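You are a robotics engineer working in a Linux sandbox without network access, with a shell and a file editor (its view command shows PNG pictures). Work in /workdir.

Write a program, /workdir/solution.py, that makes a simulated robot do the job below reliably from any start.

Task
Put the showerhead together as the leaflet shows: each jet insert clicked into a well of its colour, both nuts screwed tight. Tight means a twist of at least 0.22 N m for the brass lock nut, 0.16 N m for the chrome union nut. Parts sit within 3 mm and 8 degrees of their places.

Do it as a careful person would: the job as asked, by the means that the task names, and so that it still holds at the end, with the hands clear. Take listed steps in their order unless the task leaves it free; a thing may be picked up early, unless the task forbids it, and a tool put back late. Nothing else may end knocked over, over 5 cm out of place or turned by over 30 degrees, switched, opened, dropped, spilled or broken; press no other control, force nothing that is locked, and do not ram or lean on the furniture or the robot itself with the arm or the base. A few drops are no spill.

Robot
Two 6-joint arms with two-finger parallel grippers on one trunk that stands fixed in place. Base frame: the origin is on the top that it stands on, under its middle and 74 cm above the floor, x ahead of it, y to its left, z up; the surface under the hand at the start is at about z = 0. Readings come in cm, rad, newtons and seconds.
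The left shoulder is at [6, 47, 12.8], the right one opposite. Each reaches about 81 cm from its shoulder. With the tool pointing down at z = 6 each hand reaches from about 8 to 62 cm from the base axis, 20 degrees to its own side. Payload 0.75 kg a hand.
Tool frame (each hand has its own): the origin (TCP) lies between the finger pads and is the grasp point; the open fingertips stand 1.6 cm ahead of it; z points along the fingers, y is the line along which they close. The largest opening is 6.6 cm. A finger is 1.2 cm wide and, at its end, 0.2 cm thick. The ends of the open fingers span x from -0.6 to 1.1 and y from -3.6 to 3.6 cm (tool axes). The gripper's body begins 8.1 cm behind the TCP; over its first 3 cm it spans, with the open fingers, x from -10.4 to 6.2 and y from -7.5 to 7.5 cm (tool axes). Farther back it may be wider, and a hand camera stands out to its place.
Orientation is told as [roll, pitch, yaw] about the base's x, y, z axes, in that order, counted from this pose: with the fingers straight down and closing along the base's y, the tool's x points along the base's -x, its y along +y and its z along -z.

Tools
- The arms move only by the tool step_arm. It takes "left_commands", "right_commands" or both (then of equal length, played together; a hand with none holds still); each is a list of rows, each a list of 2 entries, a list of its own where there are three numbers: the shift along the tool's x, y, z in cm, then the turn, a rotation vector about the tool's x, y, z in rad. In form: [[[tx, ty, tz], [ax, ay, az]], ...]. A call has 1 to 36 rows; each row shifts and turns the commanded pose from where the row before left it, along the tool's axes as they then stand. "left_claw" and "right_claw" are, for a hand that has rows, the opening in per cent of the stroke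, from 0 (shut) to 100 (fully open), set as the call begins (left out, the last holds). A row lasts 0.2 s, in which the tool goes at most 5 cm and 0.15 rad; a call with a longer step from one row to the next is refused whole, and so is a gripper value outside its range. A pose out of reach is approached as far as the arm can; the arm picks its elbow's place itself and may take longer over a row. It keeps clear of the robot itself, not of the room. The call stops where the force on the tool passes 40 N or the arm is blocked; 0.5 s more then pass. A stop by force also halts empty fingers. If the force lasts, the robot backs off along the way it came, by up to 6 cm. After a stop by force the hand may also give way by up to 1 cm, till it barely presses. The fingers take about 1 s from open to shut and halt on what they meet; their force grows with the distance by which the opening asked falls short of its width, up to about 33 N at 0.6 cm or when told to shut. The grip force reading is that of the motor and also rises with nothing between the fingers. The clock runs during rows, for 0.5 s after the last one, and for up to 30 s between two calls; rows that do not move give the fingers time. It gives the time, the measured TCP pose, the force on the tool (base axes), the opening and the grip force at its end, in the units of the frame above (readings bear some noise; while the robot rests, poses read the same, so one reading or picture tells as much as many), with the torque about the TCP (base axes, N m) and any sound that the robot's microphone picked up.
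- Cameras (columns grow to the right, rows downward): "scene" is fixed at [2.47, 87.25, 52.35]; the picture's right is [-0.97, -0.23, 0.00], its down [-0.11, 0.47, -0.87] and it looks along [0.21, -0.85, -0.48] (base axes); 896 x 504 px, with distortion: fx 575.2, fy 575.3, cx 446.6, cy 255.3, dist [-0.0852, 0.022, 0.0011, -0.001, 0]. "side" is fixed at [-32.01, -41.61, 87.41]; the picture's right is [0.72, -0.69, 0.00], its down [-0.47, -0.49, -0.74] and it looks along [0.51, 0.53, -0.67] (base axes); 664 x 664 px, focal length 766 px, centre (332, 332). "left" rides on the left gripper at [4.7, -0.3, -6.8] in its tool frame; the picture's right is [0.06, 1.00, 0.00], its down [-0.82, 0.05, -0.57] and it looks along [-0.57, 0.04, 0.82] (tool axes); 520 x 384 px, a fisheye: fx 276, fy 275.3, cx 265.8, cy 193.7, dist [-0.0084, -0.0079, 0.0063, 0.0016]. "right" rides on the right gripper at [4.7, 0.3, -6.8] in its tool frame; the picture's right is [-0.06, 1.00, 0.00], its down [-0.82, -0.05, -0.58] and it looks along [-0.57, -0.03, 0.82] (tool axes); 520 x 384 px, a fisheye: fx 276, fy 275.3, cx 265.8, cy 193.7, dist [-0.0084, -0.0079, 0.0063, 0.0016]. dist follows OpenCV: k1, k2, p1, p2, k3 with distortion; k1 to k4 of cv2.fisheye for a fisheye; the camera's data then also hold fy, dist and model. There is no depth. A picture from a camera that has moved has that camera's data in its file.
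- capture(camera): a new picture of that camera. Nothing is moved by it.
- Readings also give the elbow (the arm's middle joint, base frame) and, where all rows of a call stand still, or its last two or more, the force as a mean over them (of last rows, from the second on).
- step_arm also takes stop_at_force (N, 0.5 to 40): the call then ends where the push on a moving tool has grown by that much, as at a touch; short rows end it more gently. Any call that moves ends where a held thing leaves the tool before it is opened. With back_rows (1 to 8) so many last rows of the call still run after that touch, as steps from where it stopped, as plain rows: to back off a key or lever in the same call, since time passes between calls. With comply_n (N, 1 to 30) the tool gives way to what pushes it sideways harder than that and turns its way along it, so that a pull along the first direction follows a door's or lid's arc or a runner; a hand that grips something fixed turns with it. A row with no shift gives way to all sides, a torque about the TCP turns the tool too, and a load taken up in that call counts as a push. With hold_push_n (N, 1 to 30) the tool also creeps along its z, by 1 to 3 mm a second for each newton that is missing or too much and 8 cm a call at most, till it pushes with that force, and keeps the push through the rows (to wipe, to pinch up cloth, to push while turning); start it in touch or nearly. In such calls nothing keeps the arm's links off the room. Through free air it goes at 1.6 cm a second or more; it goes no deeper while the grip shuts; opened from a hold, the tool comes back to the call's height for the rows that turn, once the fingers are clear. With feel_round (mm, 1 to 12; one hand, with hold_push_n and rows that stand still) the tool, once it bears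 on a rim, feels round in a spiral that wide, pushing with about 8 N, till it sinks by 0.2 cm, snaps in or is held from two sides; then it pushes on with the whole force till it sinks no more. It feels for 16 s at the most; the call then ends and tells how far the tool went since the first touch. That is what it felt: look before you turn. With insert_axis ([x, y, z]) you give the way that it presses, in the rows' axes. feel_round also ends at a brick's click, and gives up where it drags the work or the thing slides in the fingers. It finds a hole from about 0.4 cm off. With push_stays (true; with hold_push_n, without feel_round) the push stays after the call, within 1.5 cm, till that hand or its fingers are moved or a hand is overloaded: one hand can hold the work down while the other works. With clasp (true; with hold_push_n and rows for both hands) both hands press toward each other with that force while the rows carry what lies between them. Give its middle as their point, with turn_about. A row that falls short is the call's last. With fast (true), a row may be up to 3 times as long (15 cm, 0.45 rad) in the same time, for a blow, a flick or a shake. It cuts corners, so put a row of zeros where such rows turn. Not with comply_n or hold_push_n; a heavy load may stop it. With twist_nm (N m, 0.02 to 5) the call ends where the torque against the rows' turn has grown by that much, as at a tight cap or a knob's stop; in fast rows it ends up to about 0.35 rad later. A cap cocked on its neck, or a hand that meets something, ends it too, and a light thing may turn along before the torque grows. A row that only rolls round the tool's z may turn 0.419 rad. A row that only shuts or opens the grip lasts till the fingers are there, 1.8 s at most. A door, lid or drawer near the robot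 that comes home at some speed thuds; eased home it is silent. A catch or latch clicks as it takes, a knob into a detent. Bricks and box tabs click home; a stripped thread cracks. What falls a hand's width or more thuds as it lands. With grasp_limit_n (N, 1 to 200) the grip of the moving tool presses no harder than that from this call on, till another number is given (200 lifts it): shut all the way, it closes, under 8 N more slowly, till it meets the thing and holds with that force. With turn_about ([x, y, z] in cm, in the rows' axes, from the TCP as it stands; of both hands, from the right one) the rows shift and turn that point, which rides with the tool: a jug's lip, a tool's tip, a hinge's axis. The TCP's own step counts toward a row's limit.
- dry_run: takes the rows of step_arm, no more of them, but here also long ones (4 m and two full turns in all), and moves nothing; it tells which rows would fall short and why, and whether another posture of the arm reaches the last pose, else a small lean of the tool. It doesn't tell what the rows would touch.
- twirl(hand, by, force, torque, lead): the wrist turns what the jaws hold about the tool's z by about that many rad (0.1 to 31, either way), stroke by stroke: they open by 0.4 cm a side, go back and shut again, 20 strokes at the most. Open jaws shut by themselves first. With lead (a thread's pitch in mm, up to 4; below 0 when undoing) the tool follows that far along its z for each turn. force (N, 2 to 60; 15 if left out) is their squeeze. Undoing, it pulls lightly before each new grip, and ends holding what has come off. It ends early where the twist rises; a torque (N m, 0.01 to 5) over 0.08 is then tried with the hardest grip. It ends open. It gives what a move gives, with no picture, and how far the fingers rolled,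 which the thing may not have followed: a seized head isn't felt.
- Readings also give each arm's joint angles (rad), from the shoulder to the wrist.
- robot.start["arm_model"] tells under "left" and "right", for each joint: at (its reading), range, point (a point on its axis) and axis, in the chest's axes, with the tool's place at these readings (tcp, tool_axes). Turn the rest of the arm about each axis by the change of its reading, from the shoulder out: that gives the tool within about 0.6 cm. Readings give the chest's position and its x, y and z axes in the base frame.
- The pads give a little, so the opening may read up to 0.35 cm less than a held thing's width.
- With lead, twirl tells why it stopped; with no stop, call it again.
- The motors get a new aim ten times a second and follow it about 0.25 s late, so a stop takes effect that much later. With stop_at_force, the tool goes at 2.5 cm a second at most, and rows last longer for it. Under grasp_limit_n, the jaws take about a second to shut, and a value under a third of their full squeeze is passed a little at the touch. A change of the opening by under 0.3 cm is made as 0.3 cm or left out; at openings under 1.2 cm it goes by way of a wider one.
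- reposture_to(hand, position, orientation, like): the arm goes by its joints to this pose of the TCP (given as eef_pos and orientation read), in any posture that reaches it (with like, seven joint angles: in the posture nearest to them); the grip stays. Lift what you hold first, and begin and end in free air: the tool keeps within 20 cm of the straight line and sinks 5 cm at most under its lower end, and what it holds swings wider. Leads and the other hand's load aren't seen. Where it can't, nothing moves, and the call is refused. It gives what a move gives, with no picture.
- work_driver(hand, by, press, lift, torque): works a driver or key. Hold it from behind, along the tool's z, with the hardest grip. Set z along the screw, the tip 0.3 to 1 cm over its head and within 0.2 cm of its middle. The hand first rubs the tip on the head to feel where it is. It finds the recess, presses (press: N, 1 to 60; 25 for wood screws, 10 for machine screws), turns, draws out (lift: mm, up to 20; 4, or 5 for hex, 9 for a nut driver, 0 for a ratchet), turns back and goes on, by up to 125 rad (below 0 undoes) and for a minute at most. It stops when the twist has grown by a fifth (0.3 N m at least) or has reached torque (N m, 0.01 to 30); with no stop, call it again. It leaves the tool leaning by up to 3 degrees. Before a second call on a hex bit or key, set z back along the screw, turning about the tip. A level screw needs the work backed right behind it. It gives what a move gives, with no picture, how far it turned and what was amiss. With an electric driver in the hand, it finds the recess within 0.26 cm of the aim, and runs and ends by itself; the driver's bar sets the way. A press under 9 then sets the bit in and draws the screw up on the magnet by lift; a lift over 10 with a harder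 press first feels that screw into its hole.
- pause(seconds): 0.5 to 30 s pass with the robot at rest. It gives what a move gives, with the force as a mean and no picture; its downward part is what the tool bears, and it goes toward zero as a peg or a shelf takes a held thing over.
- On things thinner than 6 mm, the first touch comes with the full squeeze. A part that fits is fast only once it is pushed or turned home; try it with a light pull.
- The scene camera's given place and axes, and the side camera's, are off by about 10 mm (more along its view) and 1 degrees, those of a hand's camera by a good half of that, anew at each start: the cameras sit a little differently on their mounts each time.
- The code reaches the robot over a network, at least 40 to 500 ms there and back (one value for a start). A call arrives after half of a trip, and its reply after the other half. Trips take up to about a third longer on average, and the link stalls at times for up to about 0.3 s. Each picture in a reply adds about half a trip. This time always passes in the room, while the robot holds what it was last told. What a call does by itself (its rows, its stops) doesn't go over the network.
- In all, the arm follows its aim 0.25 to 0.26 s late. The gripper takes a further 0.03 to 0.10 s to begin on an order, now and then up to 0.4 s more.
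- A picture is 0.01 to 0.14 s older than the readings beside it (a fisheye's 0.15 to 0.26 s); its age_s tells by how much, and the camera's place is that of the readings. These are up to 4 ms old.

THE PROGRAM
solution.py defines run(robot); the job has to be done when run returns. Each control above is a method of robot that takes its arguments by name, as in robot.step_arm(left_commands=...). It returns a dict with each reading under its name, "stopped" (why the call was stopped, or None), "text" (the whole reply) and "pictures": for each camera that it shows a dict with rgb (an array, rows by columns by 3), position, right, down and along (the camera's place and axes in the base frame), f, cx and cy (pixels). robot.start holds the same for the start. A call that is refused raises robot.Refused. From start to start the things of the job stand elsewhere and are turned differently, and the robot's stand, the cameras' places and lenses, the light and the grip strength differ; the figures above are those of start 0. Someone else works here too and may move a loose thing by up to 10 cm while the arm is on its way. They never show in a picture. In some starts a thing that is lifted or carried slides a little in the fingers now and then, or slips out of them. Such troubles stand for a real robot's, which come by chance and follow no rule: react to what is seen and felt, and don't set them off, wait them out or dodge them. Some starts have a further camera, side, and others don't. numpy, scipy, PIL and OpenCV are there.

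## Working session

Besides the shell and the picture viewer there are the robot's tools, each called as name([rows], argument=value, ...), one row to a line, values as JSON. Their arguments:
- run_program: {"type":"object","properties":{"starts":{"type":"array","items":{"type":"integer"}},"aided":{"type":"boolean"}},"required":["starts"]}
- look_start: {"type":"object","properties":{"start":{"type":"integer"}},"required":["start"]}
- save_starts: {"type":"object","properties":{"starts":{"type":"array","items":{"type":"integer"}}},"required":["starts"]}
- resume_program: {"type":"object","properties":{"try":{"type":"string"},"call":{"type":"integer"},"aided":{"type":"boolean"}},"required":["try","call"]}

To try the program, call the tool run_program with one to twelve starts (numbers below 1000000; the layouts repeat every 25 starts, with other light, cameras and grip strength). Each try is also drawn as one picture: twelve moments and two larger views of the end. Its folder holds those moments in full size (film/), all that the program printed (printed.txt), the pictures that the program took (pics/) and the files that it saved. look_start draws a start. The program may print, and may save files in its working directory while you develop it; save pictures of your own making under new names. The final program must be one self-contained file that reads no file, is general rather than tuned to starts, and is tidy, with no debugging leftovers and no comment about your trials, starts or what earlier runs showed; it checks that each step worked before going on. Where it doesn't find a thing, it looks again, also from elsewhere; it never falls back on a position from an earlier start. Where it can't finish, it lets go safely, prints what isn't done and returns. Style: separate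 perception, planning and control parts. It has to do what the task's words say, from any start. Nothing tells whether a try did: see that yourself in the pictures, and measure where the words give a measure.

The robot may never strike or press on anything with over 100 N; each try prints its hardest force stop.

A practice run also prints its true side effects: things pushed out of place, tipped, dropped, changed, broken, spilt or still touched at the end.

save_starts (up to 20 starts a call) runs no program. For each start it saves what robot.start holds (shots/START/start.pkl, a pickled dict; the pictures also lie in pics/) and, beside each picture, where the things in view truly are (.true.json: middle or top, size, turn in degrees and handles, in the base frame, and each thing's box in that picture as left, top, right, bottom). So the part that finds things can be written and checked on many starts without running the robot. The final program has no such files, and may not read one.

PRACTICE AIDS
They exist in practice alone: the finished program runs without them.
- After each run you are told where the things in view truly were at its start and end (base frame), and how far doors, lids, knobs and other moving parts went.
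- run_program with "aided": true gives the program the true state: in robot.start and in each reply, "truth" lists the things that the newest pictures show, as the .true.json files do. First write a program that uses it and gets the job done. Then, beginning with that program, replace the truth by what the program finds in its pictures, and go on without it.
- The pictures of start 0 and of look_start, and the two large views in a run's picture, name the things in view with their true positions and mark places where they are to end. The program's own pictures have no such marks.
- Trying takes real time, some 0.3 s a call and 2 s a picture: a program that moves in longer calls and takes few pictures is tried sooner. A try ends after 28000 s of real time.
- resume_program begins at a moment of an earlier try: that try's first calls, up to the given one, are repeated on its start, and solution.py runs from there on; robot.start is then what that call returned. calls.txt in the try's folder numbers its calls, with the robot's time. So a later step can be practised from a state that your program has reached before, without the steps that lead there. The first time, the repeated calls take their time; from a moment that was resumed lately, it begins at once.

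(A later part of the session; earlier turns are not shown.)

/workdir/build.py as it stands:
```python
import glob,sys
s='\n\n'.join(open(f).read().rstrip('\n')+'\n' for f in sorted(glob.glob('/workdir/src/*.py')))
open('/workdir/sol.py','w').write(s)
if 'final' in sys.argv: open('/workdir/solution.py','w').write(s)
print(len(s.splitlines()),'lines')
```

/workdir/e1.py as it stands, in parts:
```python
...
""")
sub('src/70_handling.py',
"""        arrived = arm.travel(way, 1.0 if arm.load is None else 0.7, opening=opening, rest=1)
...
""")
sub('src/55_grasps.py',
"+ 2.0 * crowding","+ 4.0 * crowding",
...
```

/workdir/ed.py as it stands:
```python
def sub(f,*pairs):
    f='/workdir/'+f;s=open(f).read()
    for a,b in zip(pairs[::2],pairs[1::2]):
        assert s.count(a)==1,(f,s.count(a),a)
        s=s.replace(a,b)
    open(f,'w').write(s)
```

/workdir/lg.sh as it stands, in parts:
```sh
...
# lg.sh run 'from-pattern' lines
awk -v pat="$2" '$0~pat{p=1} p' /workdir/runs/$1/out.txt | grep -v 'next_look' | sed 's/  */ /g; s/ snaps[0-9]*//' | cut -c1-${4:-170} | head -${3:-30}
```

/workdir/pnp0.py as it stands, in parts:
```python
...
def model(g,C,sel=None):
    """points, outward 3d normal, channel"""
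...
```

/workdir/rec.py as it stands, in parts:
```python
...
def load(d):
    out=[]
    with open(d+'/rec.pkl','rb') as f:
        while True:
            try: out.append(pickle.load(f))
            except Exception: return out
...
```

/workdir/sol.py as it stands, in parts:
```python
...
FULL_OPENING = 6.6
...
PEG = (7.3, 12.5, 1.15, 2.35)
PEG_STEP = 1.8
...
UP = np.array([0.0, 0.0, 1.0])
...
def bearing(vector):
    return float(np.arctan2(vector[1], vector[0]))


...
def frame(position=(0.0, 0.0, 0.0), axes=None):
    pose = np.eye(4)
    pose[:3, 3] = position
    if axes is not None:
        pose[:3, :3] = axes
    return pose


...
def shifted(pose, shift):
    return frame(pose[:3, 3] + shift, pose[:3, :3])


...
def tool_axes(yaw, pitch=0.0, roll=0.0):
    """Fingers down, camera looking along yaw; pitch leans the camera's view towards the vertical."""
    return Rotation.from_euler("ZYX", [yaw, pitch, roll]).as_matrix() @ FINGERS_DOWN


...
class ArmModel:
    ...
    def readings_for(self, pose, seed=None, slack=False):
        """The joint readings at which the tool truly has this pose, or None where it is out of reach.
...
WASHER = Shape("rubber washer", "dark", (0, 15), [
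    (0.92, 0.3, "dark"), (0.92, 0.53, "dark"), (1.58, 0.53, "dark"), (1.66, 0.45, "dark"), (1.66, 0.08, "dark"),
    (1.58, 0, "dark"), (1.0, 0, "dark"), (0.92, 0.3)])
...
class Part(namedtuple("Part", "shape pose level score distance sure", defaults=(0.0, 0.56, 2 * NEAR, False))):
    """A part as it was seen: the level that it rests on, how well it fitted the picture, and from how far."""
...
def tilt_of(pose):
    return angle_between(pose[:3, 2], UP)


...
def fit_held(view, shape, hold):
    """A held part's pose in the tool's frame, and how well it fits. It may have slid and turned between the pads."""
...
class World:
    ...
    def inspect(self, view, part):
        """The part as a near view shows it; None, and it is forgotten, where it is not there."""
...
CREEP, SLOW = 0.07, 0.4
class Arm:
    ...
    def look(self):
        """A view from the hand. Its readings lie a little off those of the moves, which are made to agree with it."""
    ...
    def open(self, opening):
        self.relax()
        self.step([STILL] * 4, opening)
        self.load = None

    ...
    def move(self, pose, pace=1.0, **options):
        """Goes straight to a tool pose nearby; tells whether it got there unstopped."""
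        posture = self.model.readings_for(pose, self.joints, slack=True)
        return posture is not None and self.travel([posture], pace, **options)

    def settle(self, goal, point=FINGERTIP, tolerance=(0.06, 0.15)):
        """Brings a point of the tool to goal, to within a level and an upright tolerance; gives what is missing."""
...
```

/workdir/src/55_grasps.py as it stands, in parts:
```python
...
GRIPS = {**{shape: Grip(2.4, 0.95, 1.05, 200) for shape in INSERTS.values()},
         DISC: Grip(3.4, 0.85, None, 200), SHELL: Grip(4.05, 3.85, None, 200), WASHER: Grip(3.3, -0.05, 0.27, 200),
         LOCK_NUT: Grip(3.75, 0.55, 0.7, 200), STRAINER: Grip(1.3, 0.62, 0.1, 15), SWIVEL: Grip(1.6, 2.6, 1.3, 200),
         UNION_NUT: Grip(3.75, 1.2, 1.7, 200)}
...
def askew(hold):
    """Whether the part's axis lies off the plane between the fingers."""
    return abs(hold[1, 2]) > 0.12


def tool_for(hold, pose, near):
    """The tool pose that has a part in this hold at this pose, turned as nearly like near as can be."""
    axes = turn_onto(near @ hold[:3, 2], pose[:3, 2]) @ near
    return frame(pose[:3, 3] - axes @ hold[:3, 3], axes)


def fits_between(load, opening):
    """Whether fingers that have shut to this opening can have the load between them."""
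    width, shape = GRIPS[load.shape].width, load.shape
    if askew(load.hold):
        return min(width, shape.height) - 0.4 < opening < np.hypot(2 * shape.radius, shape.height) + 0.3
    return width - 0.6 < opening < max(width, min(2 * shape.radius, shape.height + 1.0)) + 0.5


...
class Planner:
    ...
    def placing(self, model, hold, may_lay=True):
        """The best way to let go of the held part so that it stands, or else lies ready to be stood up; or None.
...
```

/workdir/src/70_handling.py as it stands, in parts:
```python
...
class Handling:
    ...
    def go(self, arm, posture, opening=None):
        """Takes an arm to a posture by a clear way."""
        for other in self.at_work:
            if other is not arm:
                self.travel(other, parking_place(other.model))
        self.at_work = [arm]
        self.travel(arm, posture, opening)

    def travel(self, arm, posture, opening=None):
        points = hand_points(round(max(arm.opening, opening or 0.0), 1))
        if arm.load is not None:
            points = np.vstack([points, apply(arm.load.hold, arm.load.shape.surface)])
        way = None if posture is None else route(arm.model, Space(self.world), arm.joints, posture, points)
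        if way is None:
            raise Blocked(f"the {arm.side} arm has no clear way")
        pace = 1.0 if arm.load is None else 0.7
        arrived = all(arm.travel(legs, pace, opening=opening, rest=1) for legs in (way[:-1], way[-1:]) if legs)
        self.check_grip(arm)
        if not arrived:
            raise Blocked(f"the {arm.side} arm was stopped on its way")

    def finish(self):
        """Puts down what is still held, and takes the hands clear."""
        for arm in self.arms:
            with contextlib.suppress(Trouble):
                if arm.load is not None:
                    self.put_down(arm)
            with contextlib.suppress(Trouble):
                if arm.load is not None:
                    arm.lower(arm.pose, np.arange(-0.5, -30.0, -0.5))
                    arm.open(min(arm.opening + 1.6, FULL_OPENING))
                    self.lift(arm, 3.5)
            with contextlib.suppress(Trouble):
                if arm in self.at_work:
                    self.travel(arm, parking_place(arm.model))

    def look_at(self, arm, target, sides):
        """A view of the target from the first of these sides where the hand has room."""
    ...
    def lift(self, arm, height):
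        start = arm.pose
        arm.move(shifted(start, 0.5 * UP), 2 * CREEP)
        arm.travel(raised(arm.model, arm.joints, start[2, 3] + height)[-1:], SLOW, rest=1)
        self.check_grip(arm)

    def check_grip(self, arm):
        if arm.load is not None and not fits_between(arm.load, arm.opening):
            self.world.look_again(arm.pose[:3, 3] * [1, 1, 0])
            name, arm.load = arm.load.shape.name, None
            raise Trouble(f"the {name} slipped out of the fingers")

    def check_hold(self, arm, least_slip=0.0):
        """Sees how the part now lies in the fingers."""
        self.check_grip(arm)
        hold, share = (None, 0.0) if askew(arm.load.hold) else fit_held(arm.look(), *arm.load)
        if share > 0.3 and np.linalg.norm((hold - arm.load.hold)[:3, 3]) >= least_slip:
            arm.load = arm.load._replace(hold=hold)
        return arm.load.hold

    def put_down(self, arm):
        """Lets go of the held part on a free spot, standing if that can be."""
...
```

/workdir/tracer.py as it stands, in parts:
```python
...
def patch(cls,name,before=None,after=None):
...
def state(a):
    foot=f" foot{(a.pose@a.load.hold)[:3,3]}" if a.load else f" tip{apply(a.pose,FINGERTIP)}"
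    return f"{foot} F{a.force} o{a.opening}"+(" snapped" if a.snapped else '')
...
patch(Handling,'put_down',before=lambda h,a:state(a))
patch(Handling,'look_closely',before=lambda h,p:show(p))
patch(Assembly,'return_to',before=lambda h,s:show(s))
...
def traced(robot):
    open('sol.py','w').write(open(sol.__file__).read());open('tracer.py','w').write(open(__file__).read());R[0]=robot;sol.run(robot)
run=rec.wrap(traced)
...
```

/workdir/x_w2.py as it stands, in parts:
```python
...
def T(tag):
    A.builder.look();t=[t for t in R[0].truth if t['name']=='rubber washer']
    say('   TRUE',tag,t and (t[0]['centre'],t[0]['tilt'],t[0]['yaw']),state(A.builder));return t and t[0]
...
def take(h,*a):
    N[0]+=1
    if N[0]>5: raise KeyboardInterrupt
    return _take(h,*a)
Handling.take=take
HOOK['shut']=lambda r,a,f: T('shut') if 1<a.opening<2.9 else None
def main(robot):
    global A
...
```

View /workdir/v/a.png

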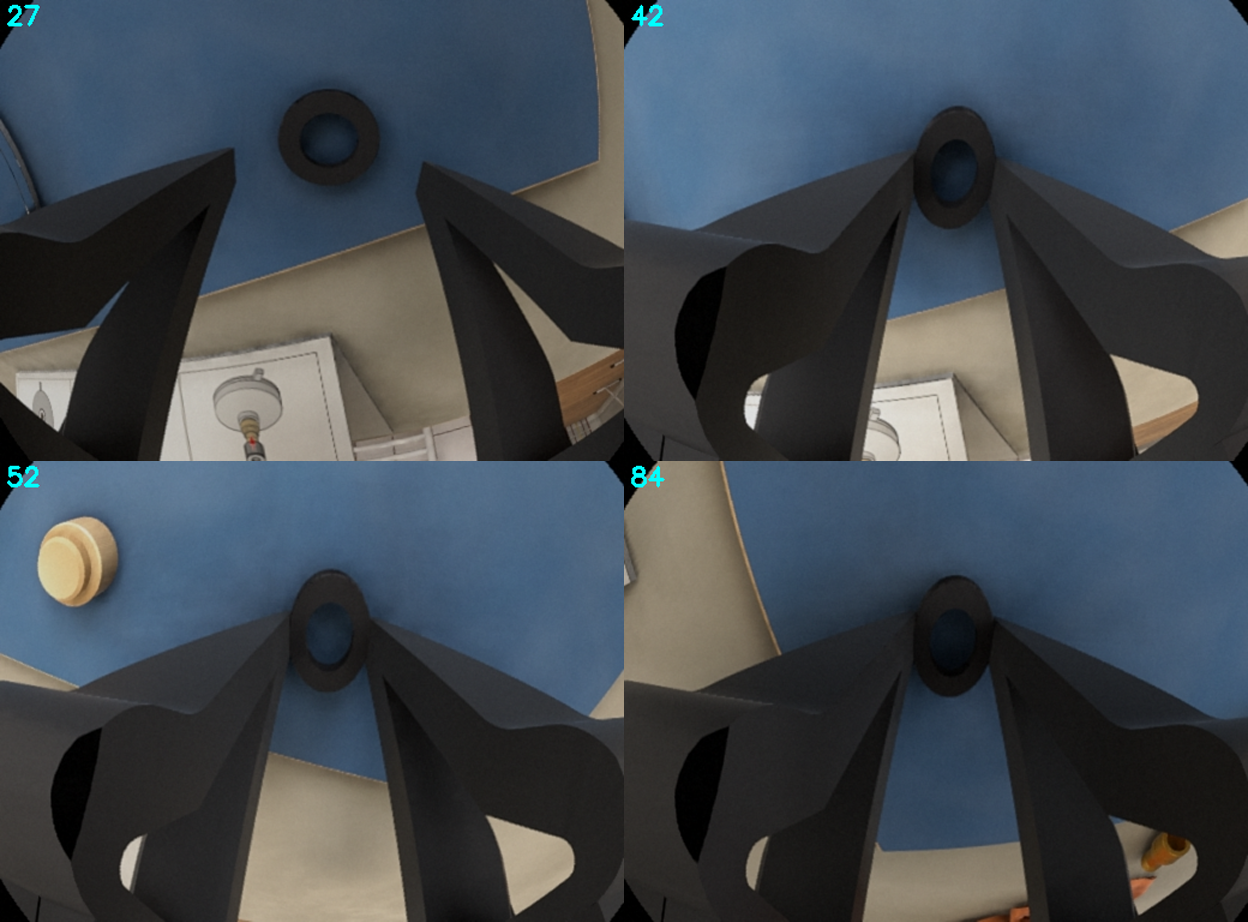

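```bash
cd /workdir; grep -n "WASHER: Grip" runs/01[89]*/sol.py runs/02[0-4]*/sol.py | cut -c1-60,130-230 | uniq -f1 | head; for r in 020 021 022; do echo == $r; grep -E 'shut|=====|let go|dropped|take <|TROUBLE' runs/${r}_start1/out.txt | sed 's/  */ /g; s/ snaps[0-9]*//' | cut -c1-150 | head -40; done
```

```text
runs/018_start0/sol.py:1283:         DISC: Grip(3.4, 0.85, N5, None, 8),
runs/018_start11/sol.py:1283:         DISC: Grip(3.4, 0.85, 05, None, 8),
runs/018_start3/sol.py:1283:         DISC: Grip(3.4, 0.85, N5, None, 8),
== 020
[0 t842] ===== 0.12 0
[7 t842] TRUE let go ([34.1, 10.1, 7.0], 0, -106.0) shell [34.0, 10.1, 4.4] tip[33.92 10.28 8.45] F[-0.52 0.44 0.48] o4.62
[11 t862] shut -> tip[33.88 10.17 6.89] F[ 0.1 -0.64 4. ] o3.21
[18 t862] ===== -0.12 0
[25 t862] TRUE let go ([33.9, 10.1, 8.0], 32, -105.0) shell [34.0, 10.1, 4.4] tip[33.69 10.2 8.84] F[ 1.96 -2.7 0.28] o4.62
[31 t862] take <rubber washer [33.75 10.21 7.99] t31 h164 s0.56 d19 err[-0.15 0.11 -0.01] T32><grasp c1.2 L slant-0 tilt31 yaw164>
[42 t926] shut -> tip[33.9 10.09 7.64] F[-0.98 1.78 0.9 ] o3.26
[65 t926] mount TROUBLE it sits crooked
[65 t926] take <rubber washer [33.85 10.18 7.96] t22 h153 s0.56 d19 err[-0.15 0.08 0.06] T21><grasp c1.0 L slant-0 tilt22 yaw153>
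[74 t998] shut -> tip[34.01 10.08 7.51] F[ 0.62 -1.55 -0.39] o3.21
[90 t998] mount TROUBLE it sits crooked
[90 t998] take <rubber washer [33.73 10.28 8.01] t42 h141 s0.56 d19 err[-0.17 0.08 0.01] T43><grasp c1.7 L slant-0 tilt42 yaw141>
[96 t1053] shut -> tip[33.88 10.04 7.78] F[-0.98 2.26 1.41] o3.23
[118 t1085] mount TROUBLE it sits crooked
[118 t1085] take <rubber washer [33.7 10.26 8.01] t44 h130 s0.56 d19 err[-0.2 0.06 0.01] T45><grasp c4.0 L slant-46 tilt2 yaw-50>
[127 t1122] shut -> tip[33.67 10.38 7.46] F[ 2.1 -2.81 -0.2 ] o3.17
[143 t1143] take <rubber washer [32.4 24.72 1.17] t0 h-60 s0.66 d17 err[-0.3 0.12 -0.03] T0><grasp c0.4 L slant-0 tilt0 yaw-40>
[149 t1168] shut -> tip[32.32 24.85 1.06] F[-0.15 0.29 2.2 ] o2.71
[170 t1168] mount TROUBLE it sits crooked
[170 t1168] take <rubber washer [33.62 10.41 7.98] t44 h127 s0.56 d19 err[-0.18 0.11 -0.02] T46><grasp c4.1 L slant-46 tilt2 yaw-53>
[176 t1227] shut -> tip[33.57 10.62 7.33] F[ 1.82 -2.42 -0.23] o3.17
[191 t1245] take <rubber washer [32.37 24.77 1.2 ] t0 h-47 s0.67 d17 err[-0.23 0.07 0. ] T0><grasp c0.4 L slant-0 tilt0 yaw-40>
[197 t1270] shut -> tip[32.25 24.93 1.17] F[-0.38 0.08 2.23] o2.68
[200 t1276] take TROUBLE the fingers missed it
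[200 t1276] take <rubber washer [32.34 24.77 1.21] t0 h-140 s0.79 d11 err[-0.36 0.07 0.01] T0><grasp c0.4 L slant-0 tilt0 yaw-85>
[206 t1290] shut -> tip[32.29 24.92 1.12] F[-0.32 0.09 2.29] o2.75
[221 t1290] mount TROUBLE it sits crooked
== 021
[3 t0] ===== 0 0
[12 t0] TRUE let go ([34.0, 10.1, 7.0], 0, -107.0) shell [34.0, 10.1, 4.4] tip[33.76 10.2 8.84] F[ 0.74 -1.18 -0.15] o4.53
[16 t869] shut -> tip[33.91 10.25 6.91] F[ 0.54 -0.21 2.81] o3.23
[28 t899] ===== 0.07 0
[51 t927] TRUE let go ([34.1, 10.1, 7.9], 20, -108.0) shell [34.0, 10.1, 4.4] tip[33.96 10.1 8.96] F[ 0.05 0.19 -0.72] o4.53
[57 t927] take <rubber washer [33.94 10.15 7.91] t19 h-57 s0.56 d19 err[-0.16 0.05 0.01] T20><grasp c0.8 L slant-0 tilt19 yaw-57>
[65 t971] shut -> tip[33.84 10.31 7.61] F[ 2.34 -3.04 -0.21] o3.17
[88 t971] mount TROUBLE it sits crooked
[88 t971] take <rubber washer [33.87 10.26 7.92] t22 h136 s0.56 d19 err[-0.23 0.06 0.02] T20><grasp c1.2 L slant-0 tilt22 yaw136>
[94 t1041] shut -> tip[33.87 10.23 7.41] F[-0.59 0.25 1.72] o3.23
[120 t1106] shut -> tip[33.86 10.37 6.62] F[-0.23 0.28 0.34] o4.16
[132 t1135] ===== -0.07 0
[151 t1135] TRUE let go ([34.1, 10.1, 8.0], 22, 78.0) shell [34.1, 10.1, 4.4] tip[33.63 10.53 9. ] F[ 1.09 -1.3 0.4 ] o4.47
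[157 t1135] take <rubber washer [33.87 10.19 7.93] t21 h130 s0.56 d19 err[-0.23 0.09 -0.07] T22><grasp c1.1 L slant-0 tilt21 yaw-50>
[163 t1196] shut -> tip[34.04 10.05 7.73] F[-1.44 2.05 0. ] o3.21
[193 t1266] shut -> tip[33.88 10.18 6.81] F[ 1.38 -1.93 -0.33] o3.19
[205 t1296] ===== 0 0.08
[212 t1296] TRUE let go ([34.2, 10.1, 7.0], 0, 79.0) shell [34.1, 10.0, 4.4] tip[34.03 10.16 8.57] F[ 1.27 -1.76 0.2 ] o4.49
[219 t1321] shut -> tip[34.03 10.1 6.85] F[ 1.36 -2.12 -0.26] o3.19
[231 t1351] ===== 0 -0.08
[247 t1373] TRUE let go ([34.3, 10.0, 7.0], 0, 82.0) shell [34.2, 10.0, 4.4] tip[34. 9.97 8.58] F[-0.77 0.79 -0.31] o4.47
[252 t1390] shut -> tip[33.88 10.16 6.78] F[-0.2 0.8 2. ] o3.17
[264 t1419] ===== 0.13 0
[275 t1419] TRUE let go ([34.1, 10.0, 7.9], 18, 82.0) shell [34.1, 10.1, 4.4] tip[33.84 10.13 8.59] F[-0.4 0.42 -0.14] o4.47
[281 t1419] take <rubber washer [33.92 10.03 7.9 ] t18 h-107 s0.56 d19 err[-0.18 0.03 0. ] T18><grasp c0.9 L slant-0 tilt18 yaw-107>
[289 t1472] shut -> tip[33.87 10.15 7.54] F[ 1.72 -2.51 -0.1 ] o3.21
[317 t1514] mount TROUBLE it sits crooked
[317 t1514] take <rubber washer [33.84 10.22 7.96] t19 h87 s0.56 d19 err[-0.16 0.12 0.06] T19><grasp c0.8 L slant-0 tilt19 yaw87>
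[323 t1549] shut -> tip[33.83 10.22 7.52] F[ 0.34 -0.53 1.95] o3.19
[350 t1615] shut -> tip[33.91 10.22 6.88] F[ 0.89 -1.82 -0.53] o3.19
[362 t1645] ===== -0.13 0
[377 t1645] TRUE let go ([34.0, 10.1, 8.0], 21, -5.0) shell [34.1, 10.2, 4.4] tip[33.75 10.27 8.62] F[ 0.07 0.05 -0.33] o4.49
[383 t1645] take <rubber washer [33.81 10.22 7.97] t23 h145 s0.56 d19 err[-0.19 0.12 -0.03] T21><grasp c1.0 L slant-0 tilt23 yaw145>
[390 t1706] shut -> tip[33.85 10.17 7.51] F[-0.56 0.61 1.85] o3.23
[422 t1782] shut -> tip[33.95 10.22 6.96] F[ 1.22 -2.04 -0.2 ] o3.23
[434 t1812] ===== 0 0.2
[458 t1841] TRUE let go ([34.3, 10.3, 8.0], 34, 151.0) shell [34.1, 10.2, 4.4] tip[34.2 10.21 8.81] F[ 0.45 -0.59 -0.04] o4.53
[464 t1841] take <rubber washer [34.07 10.33 7.99] t33 h34 s0.56 d19 err[-0.23 0.03 -0.01] T34><grasp c1.2 L slant-0 tilt33 yaw34>
[473 t1886] shut -> tip[33.92 10.22 7.7 ] F[ 1.55 -1.39 -0.12] o3.26
[496 t1886] mount TROUBLE it sits crooked
== 022
[4 t847] shut -> foot[33.74 10.24 9.69] F[-0.21 0.33 0.43] o3.17
[4 t847] ===== 200 0.4 0 0
[17 t857] TRUE let go ([34.0, 10.2, 7.0], 0, -107.0) shell [34.0, 10.1, 4.4] tip[33.69 10.41 7.05] F[ 0.04 -0.29 0.97] o4.58
[27 t893] shut -> tip[33.86 10.14 6.93] F[ 0.55 -0.73 -0.07] o3.15
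[39 t923] ===== 200 0.4 0.15 0
[53 t933] TRUE let go ([34.1, 10.0, 7.0], 0, -105.0) shell [34.1, 10.0, 4.4] tip[33.99 10. 6.96] F[-0.66 0.79 0.52] o4.64
[57 t960] shut -> tip[33.86 10.19 6.94] F[-0.84 1.1 2.17] o3.15
[69 t990] ===== 200 0.4 -0.15 0
[81 t990] TRUE let go ([34.0, 10.2, 7.0], 0, -105.0) shell [34.0, 10.1, 4.4] tip[33.71 10.43 6.95] F[-0.94 1.33 0.18] o4.64
[88 t1029] shut -> tip[33.93 10.1 6.8 ] F[ 0.41 -0.23 1.79] o3.15
[100 t1059] ===== 200 0.4 0.1 0.15
[114 t1071] TRUE let go ([34.1, 10.2, 7.0], 0, -103.0) shell [34.0, 10.1, 4.4] tip[34.06 10.19 6.85] F[-1.23 1.23 0.2 ] o4.64
[120 t1101] shut -> tip[34.06 10.23 6.76] F[-0.7 0.72 2.93] o3.12
[132 t1130] ===== 200 0 0.12 0
[151 t1130] TRUE let go ([34.4, 9.9, 8.0], 41, -106.0) shell [34.1, 10.1, 4.4] tip[34.31 9.87 8.07] F[ 0.45 -0.5 0.2 ] o4.62grep: runs/02[0-4]*/sol.py: No such file or directory
```

```bash
cd /workdir && python3 - <<'EOF'
from ed import sub
sub('src/55_grasps.py',
"""    return width - 0.6 < opening < max(width, min(2 * shape.radius, shape.height + 1.0)) + 0.5
""","""    least = width / 2 if shape is WASHER else width - 0.6
    return least < opening < max(width, min(2 * shape.radius, shape.height + 1.0)) + 0.5


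def squashed(load, opening):
    \"\"\"Whether the load is the washer, and out of shape. It stays round only if it is gripped with a pin in its hole.\"\"\"
    return load is not None and load.shape is WASHER and opening < GRIPS[WASHER].width - 0.35
""")
sub('src/70_handling.py',
"""                    self.put_down(arm)
            if self.builder.load is not None:
                return
""","""                    self.put_down(arm)
            if squashed(self.builder.load, self.builder.opening):
                self.put_on_peg(self.builder)
            if self.builder.load is not None:
                return
""",
"""        hold, share = (None, 0.0) if askew(arm.load.hold) else fit_held(arm.look(), *arm.load)
        if share > 0.3 and np.linalg.norm((hold - arm.load.hold)[:3, 3]) >= least_slip:
            arm.load = arm.load._replace(hold=hold)
        return arm.load.hold
""","""        if not askew(arm.load.hold) and not squashed(arm.load, arm.opening):
            hold, share = fit_held(arm.look(), *arm.load)
            if share > 0.3 and np.linalg.norm((hold - arm.load.hold)[:3, 3]) >= least_slip:
                arm.load = arm.load._replace(hold=hold)
        return arm.load.hold
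""",
"""        self.check_grip(arm)
        arm.open(min(arm.opening + 1.6, FULL_OPENING))
        self.lift(arm, 3.5)
        part = Part(shape, placing.rest, level)
        self.world.loose.append(part)
        if tilt_of(tool @ hold) > 5.0:
            self.world.inspect(self.look_at(arm, part.middle, [(17, turn) for turn in (0, 60, -60)]), part)
""","""        self.let_go(arm, Part(shape, placing.rest, level), falls=tilt_of(tool @ hold) > 5.0)

    def put_on_peg(self, arm):
        \"\"\"Lets go of the held washer just over its peg.\"\"\"
        peg, hold = self.world.kit.peg(), arm.load.hold
        over = frame(peg + (PEG[3] - PEG_STEP + 0.15) * UP)
        tool = tool_for(hold, over, tool_axes(bearing(peg - arm.model.shoulder)))
        self.go(arm, arm.model.readings_for(shifted(tool, 1.5 * UP)))
        arm.move(tool, CREEP)
        arm.settle(over[:3, 3], hold[:3, 3], (0.08, 0.15))
        self.let_go(arm, Part(WASHER, frame(peg), peg[2]), falls=True)

    def let_go(self, arm, part, falls):
        \"\"\"Opens and lifts the hand, and notes the part as loose. Where it falls into place, sees how it lands.\"\"\"
        self.check_grip(arm)
        arm.open(min(max(arm.opening, GRIPS[part.shape].width - 0.2) + 1.6, FULL_OPENING))
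        self.lift(arm, 3.5)
        self.world.loose.append(part)
        if falls:
            self.world.inspect(self.look_at(arm, part.middle, [(17, turn) for turn in (0, 60, -60)]), part)
""")
sub('tracer.py',"patch(Handling,'look_closely'","patch(Handling,'put_on_peg',before=lambda h,a:state(a))\npatch(Handling,'look_closely'")
sub('x_w2.py',"if N[0]>5","if N[0]>7","HOOK['shut']=lambda r,a,f: T('shut') if 1<a.opening<2.9 else None\n","")
EOF
python3 build.py; python3 /tmp/unused.py;  awk 'length>120{print FILENAME": "FNR": "length}' src/*
```

```text
2358 lines
unused def run
```

resume_program(try="034_start226", call=408, aided=true)

```text
start 226: the program ran to its end; ended at 1892 s after 419 calls; force stops 0; side effects: none; picture: runs/037_start226/film.png
truly, at the start (base frame, cm): spreader disc middle [38.6, 39.5, 1.8], turned -59.0 degrees; back shell middle [39.2, -11.5, 3.3], turned -90.0 degrees; rubber washer middle [41.5, 22.5, 2.1], turned -90.0 degrees; red strainer middle [7.7, 23.9, 0.7], turned -35.0 degrees; brass swivel middle [28.8, 46.7, 1.1], turned 8.0 degrees; orange jet insert middle [14.1, 2.9, 1.0], turned 118.0 degrees; green jet insert middle [28.0, -2.5, 1.9], turned -90.0 degrees; orange jet insert middle [18.4, -1.9, 1.4], turned -167.0 degrees; green jet insert middle [21.6, -19.2, 1.9], turned -70.0 degrees; orange jet insert middle [20.8, 14.4, 1.9], turned -24.0 degrees; green jet insert middle [20.7, 9.6, 1.9], turned 164.0 degrees; brass lock nut middle [26.3, 35.9, 2.2], turned 174.0 degrees; chrome union nut middle [23.4, 23.5, 2.5], turned -178.0 degrees; orange t-shirt middle [35.6, 61.8, 3.2], its own corners (two of the hem, then the upper outer ends) [[36.0, 53.9, 0.1], [35.2, 61.1, 0.1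], [45.4, 66.7, 0.1], [27.9, 56.3, 0.1]], the middle of its top edge [37.9, 70.2, 0.5], 20% lying open; face plate middle [33.1, 10.0, 4.6], turned -90.0 degrees; blue work board middle [33.0, 10.0, 1.1], turned -90.0 degrees
truly, at the end (base frame, cm): back shell middle [34.2, 10.2, 4.4], turned -37.0 degrees; rubber washer middle [34.2, 10.1, 7.0], turned -129.0 degrees; red strainer middle [7.7, 23.9, 0.7], turned -35.0 degrees; brass swivel middle [28.8, 46.7, 1.1], turned 8.0 degrees; brass lock nut middle [26.3, 35.9, 2.2], turned 174.0 degrees; chrome union nut middle [23.4, 23.5, 2.5], turned -178.0 degrees; face plate middle [33.2, 10.1, 4.6], turned -90.0 degrees; blue work board middle [33.0, 10.0, 1.1], turned -90.0 degrees; showerhead leaflet middle [60.8, 4.0, 13.3], turned -92.0 degrees; green work board middle [20.0, 31.5, -21.5], turned -90.0 degrees
```

```bash
cd /workdir; grep -v 'next_look\|fit_held\|settle' runs/037_start226/out.txt | sed 's/  */ /g; s/ snapped//; s/rubber washer/W/; s/F\[[^]]*\]//' | cut -c1-150
```

```text
[0 t948] take <W [41.25 22.56 2.11] t0 h-25 s0.82 d31 err[-0.25 0.06 0.01] T0><grasp c0.0 L slant-0 tilt0 yaw-35>
[3 t948] inspect -> <W [41.25 22.61 2.12] t0 h-51 s0.64 d10 err[-0.25 0.11 0.02] T0>
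[8 t966] shut -> tip[41.18 22.78 1.61]  o3.17
[11 t966] ===== (0, 7, 0.5)
[17 t986] shut -> foot[41.36 29.42 4.22]  o0.0
[18 t986] TRUE dropped ([41.5, 29.5, 1.2], 0, -80.0) tip[41.29 29.45 3.95]  o0.0
[21 t986] take <W [41.2 29.61 1.21] t0 h-85 s0.71 d25 err[-0.3 0.11 0.01] T0><grasp c0.4 L slant-0 tilt0 yaw-26>
[24 t986] inspect -> <W [41.19 29.64 1.26] t2 h-133 s0.62 d11 err[-0.31 0.14 0.06] T0>
[31 t1013] lower -> None tip[41.15 29.68 1.13]  o4.9
[33 t1018] shut -> tip[41.25 29.6 1.12]  o1.89
[35 t1022] put_on_peg foot[41.38 29.47 4.29]  o1.89
[50 t1041] inspect -> <W [40.77 22.93 2.06] t32 h144 s0.79 d16 err[-0.23 0.13 0.06] T33>
[50 t1041] take <W [40.77 22.93 2.06] t32 h144 s0.79 d16 err[-0.23 0.13 0.06] T33><grasp c3.4 L slant-35 tilt3 yaw-36>
[53 t1041] inspect -> <W [40.8 22.91 2.06] t0 h-129 s0.73 d11 err[-0.2 0.11 0.06] T33>
[53 t1041] take TROUBLE it is not where it was
W: it is not where it was
[53 t1041] take <W [40.8 22.91 2.06] t0 h-129 s0.73 d11 err[-0.2 0.11 0.06] T33><grasp c0.1 L slant-0 tilt0 yaw10>
[56 t1041] inspect -> <W [40.75 22.95 2.07] t32 h147 s0.80 d11 err[-0.25 0.15 0.07] T33>
[56 t1041] take TROUBLE it is not where it was
W: it is not where it was
[56 t1041] take <W [40.75 22.95 2.07] t32 h147 s0.80 d11 err[-0.25 0.15 0.07] T33><grasp c5.3 L slant-20 tilt12 yaw-33>
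[59 t1041] inspect -> <W [40.78 22.93 2.05] t29 h154 s0.67 d11 err[-0.22 0.13 0.05] T33>
[66 t1088] lower -> None tip[40.88 22.97 1.23]  o4.88
[68 t1092] shut -> tip[40.85 22.92 1.24]  o3.11
[71 t1092] put_down foot[40.96 22.79 5.36]  o3.11
[79 t1115] lower -> None foot[39.05 30.1 1.68]  o3.11
[86 t1115] inspect -> <W [39.12 29.94 1.21] t0 h-109 s0.59 d16 err[-0.28 0.04 0.01] T0>
[86 t1115] take <W [39.12 29.94 1.21] t0 h-109 s0.59 d16 err[-0.28 0.04 0.01] T0><grasp c0.4 L slant-0 tilt0 yaw-27>
[89 t1115] inspect -> <W [39.14 29.96 1.28] t2 h-134 s0.56 d11 err[-0.26 0.06 0.08] T0>
[94 t1146] lower -> None tip[39.13 29.94 1.12]  o4.9
[95 t1149] shut -> tip[39.05 29.74 1.09]  o1.87
[97 t1153] put_on_peg foot[39.09 29.91 4.4 ]  o1.87
[110 t1153] inspect -> <W [41.25 22.65 2.46] t15 h-65 s0.63 d16 err[-0.25 0.15 0.36] T0>
[110 t1153] take <W [41.25 22.65 2.46] t15 h-65 s0.63 d16 err[-0.25 0.15 0.36] T0><grasp c0.2 L slant-0 tilt15 yaw-80>
[113 t1153] inspect -> <W [41.27 22.63 2.27] t10 h-97 s0.59 d11 err[-0.23 0.13 0.17] T0>
[118 t1199] shut -> tip[41.3 22.77 1.84]  o3.19
[122 t1199] TRUE held ([41.7, 22.6, 5.6], 2, -80.0) foot[41.44 22.73 5.56]  o3.19
[122 t1199] ===== (0.25, 0, 1.2)
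[128 t1222] shut -> foot[41.24 22.69 5. ]  o0.0
[129 t1222] TRUE dropped ([41.8, 22.5, 2.1], 16, -32.0) tip[41.19 22.69 4.78]  o0.0
[134 t1222] look_closely <W [41.99 22.35 1.66] t15 h10 s0.75 d36 err[ 0.19 -0.15 -0.44] T16>
[137 t1222] inspect -> <W [41.36 22.63 2.2 ] t5 h33 s0.61 d14 err[-0.44 0.13 0.1 ] T16>
[137 t1222] take <W [41.36 22.63 2.2 ] t5 h33 s0.61 d14 err[-0.44 0.13 0.1 ] T16><grasp c0.0 L slant-0 tilt5 yaw-42>
[140 t1222] inspect -> <W [41.52 22.65 2.19] t12 h7 s0.77 d11 err[-0.28 0.15 0.09] T16>
[147 t1268] shut -> tip[41.37 22.66 1.88]  o3.13
[151 t1268] TRUE held ([41.8, 22.5, 5.7], 16, -32.0) foot[41.51 22.54 5.49]  o3.11
[151 t1268] ===== (0, 0.6, 1.2)
[157 t1290] shut -> foot[41.26 23.13 5.3 ]  o0.0
[158 t1290] TRUE dropped ([41.4, 23.2, 2.0], 34, -16.0) tip[41.25 23.15 5.21]  o0.0
[163 t1290] look_closely <W [40.44 23.62 2.8 ] t29 h95 s0.81 d34 err[-0.96 0.42 0.8 ] T34>
[166 t1290] inspect -> <W [41.05 23.33 2.29] t11 h107 s0.56 d15 err[-0.35 0.13 0.29] T34>
[166 t1290] take <W [41.05 23.33 2.29] t11 h107 s0.56 d15 err[-0.35 0.13 0.29] T34><grasp c0.1 L slant-0 tilt11 yaw-43>
[169 t1290] inspect -> <W [41.08 23.22 2.01] t28 h160 s0.56 d11 err[-0.32 0.02 0.01] T34>
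[169 t1290] take TROUBLE it is not where it was
W: it is not where it was
[169 t1290] take <W [41.08 23.22 2.01] t28 h160 s0.56 d11 err[-0.32 0.02 0.01] T34><grasp c0.9 L slant-0 tilt28 yaw145>
[172 t1290] inspect -> <W [41.06 23.3 2.02] t32 h103 s0.81 d10 err[-0.34 0.1 0.02] T34>
[172 t1290] take TROUBLE it is not where it was
W: it is not where it was
[172 t1290] take <W [41.06 23.3 2.02] t32 h103 s0.81 d10 err[-0.34 0.1 0.02] T34><grasp c0.7 L slant-0 tilt32 yaw-77>
[175 t1290] inspect -> <W [41.06 23.24 2.1 ] t34 h105 s0.68 d10 err[-0.34 0.04 0.1 ] T34>
[184 t1356] lower -> None tip[41.27 22.99 1.47]  o4.9
[185 t1358] shut -> tip[41.19 22.83 1.44]  o3.17
[189 t1358] TRUE held ([41.5, 23.1, 5.5], 35, -17.0) foot[41.3 23. 5.4]  o3.17
[189 t1358] ===== (-0.9, 0.6, 1.2)
[202 t1394] shut -> foot[40.14 23.13 5.32]  o0.0
[203 t1394] TRUE dropped ([40.6, 23.1, 2.0], 33, 24.0) tip[40.02 23.21 4.82]  o0.0
[206 t1394] look_closely <W [40.37 23.19 1.81] t20 h-40 s0.63 d24 err[-0.23 0.09 -0.19] T33>
[209 t1394] inspect -> <W [40.33 23.19 1.97] t27 h143 s0.56 d14 err[-0.27 0.09 -0.03] T33>
[209 t1394] take <W [40.33 23.19 1.97] t27 h143 s0.56 d14 err[-0.27 0.09 -0.03] T33><grasp c0.4 L slant-0 tilt27 yaw-37>
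[212 t1394] inspect -> <W [40.23 23.33 2.25] t25 h146 s0.71 d10 err[-0.37 0.23 0.25] T33>
[216 t1429] shut -> tip[40.39 23.22 1.96]  o1.89
[218 t1434] put_on_peg foot[40.26 23.21 5.34]  o1.91
[227 t1434] inspect -> <W [41.34 22.39 1.96] t0 h-77 s0.75 d17 err[-0.26 0.09 -0.14] T13>
[227 t1434] take <W [41.34 22.39 1.96] t0 h-77 s0.75 d17 err[-0.26 0.09 -0.14] T13><grasp c0.0 L slant-0 tilt0 yaw-35>
[230 t1434] inspect -> <W [41.35 22.39 2.18] t10 h-73 s0.76 d11 err[-0.25 0.09 0.08] T13>
[234 t1469] shut -> tip[41.18 22.57 1.79]  o3.19
[238 t1469] TRUE held ([41.7, 22.2, 5.6], 13, 28.0) foot[41.5 22.38 5.4 ]  o3.19
[238 t1469] ===== (-1.2, 1.5, 1.2)
[245 t1492] shut -> foot[39.96 24.2 5.09]  o0.0
[246 t1492] TRUE dropped ([40.2, 24.1, 1.8], 26, 31.0) tip[39.82 24.26 4.96]  o0.0
[251 t1492] look_closely <W [39.55 24.49 2.5 ] t16 h130 s0.57 d30 err[-0.65 0.39 0.7 ] T26>
[254 t1492] inspect -> None
[259 t1492] look_closely <W [39.52 24.53 2.56] t17 h118 s0.58 d29 err[-0.68 0.43 0.76] T26>
[262 t1492] inspect -> None
[269 t1492] look_closely <W [39.42 23.63 2.75] t27 h130 s0.76 d31 err[-0.78 -0.47 0.95] T26>
[272 t1492] inspect -> None
[279 t1492] look_closely <W [39.42 23.62 2.74] t27 h130 s0.71 d30 err[-0.78 -0.48 0.94] T26>
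[282 t1492] inspect -> None
[287 t1492] look_closely <W [39.54 24.53 2.51] t15 h123 s0.59 d30 err[-0.66 0.43 0.71] T26>
[290 t1492] inspect -> None
[295 t1492] look_closely <W [39.55 24.49 2.49] t15 h124 s0.56 d30 err[-0.65 0.39 0.69] T26>
[298 t1492] inspect -> None
[298 t1492] take <W [39.55 24.49 2.49] t15 h124 s0.56 d30 err[-0.65 0.39 0.69] T26><grasp c0.2 L slant-0 tilt15 yaw-41>
[301 t1492] inspect -> None
[301 t1492] take TROUBLE it is not where it was
W: it is not where it was
[306 t1492] look_closely <W [39.89 24.19 1.91] t26 h129 s0.61 d36 err[-0.31 0.09 0.11] T26>
[309 t1492] inspect -> None
[314 t1492] look_closely <W [39.55 24.5 2.51] t16 h123 s0.61 d30 err[-0.65 0.4 0.71] T26>
[317 t1492] inspect -> None
[324 t1492] look_closely <W [39.42 23.61 2.76] t28 h131 s0.78 d31 err[-0.78 -0.49 0.96] T26>
[327 t1492] inspect -> None
[332 t1492] look_closely <W [39.36 24.52 2.55] t17 h138 s0.63 d33 err[-0.84 0.42 0.75] T26>
[335 t1492] inspect -> None
[340 t1492] look_closely <W [39.28 24.78 2.61] t20 h121 s0.58 d35 err[-0.92 0.68 0.81] T26>
[343 t1492] inspect -> None
[348 t1492] look_closely <W [39.3 24.73 2.63] t20 h130 s0.59 d35 err[-0.9 0.63 0.83] T26>
[351 t1492] inspect -> <W [39.89 24.23 1.94] t25 h127 s0.56 d15 err[-0.31 0.13 0.14] T26>
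[351 t1492] take <W [39.3 24.73 2.63] t20 h130 s0.59 d35 err[-0.9 0.63 0.83] T26><grasp c1.1 L slant-0 tilt20 yaw145>
[354 t1492] inspect -> <W [39.86 24.27 1.96] t27 h136 s0.56 d11 err[-0.34 0.17 0.16] T26>
[365 t1758] lower -> None tip[40.17 24.17 1.48]  o4.9
[367 t1762] shut -> tip[40.16 24.24 1.43]  o1.89
[369 t1766] put_on_peg foot[39.99 24.39 5.14]  o1.89
[381 t1786] inspect -> <W [41.15 22.61 2.57] t19 h-94 s0.66 d16 err[-0.35 0.11 0.47] T0>
[381 t1786] take <W [41.15 22.61 2.57] t19 h-94 s0.66 d16 err[-0.35 0.11 0.47] T0><grasp c0.3 L slant-0 tilt19 yaw-34>
[384 t1786] inspect -> <W [41.19 22.61 2.18] t3 h74 s0.70 d11 err[-0.31 0.11 0.08] T0>
[384 t1786] take TROUBLE it is not where it was
W: it is not where it was
[384 t1786] take <W [41.19 22.61 2.18] t3 h74 s0.70 d11 err[-0.31 0.11 0.08] T0><grasp c0.1 L slant-0 tilt3 yaw-65>
[387 t1786] inspect -> <W [41.2 22.62 2.14] t0 h-57 s0.72 d11 err[-0.3 0.12 0.04] T0>
[391 t1820] shut -> tip[41.16 22.8 1.66]  o3.11
[395 t1820] TRUE held ([41.4, 22.6, 5.7], 1, -142.0) foot[41.12 22.7 5.52]  o3.11
[395 t1820] put_on W P[34.02 10.23 6.81]
[409 t1870] lower -> None foot[34.05 10.2 6.99]  o3.11
[418 t1870] sight -> <fit [33.97 10.23 6.74] t2.3 share0.63> err[-0.24 0.14 0.01] T0
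[418 t1870] measure -> True [34.01 10.24 0.11] yaw0.3
[419 t1870] TRUE mounted ([34.2, 10.1, 7.0], 0, -129.0) tip[31.75 10.57 13.42]  o6.61
real 1062 cpu 33
```

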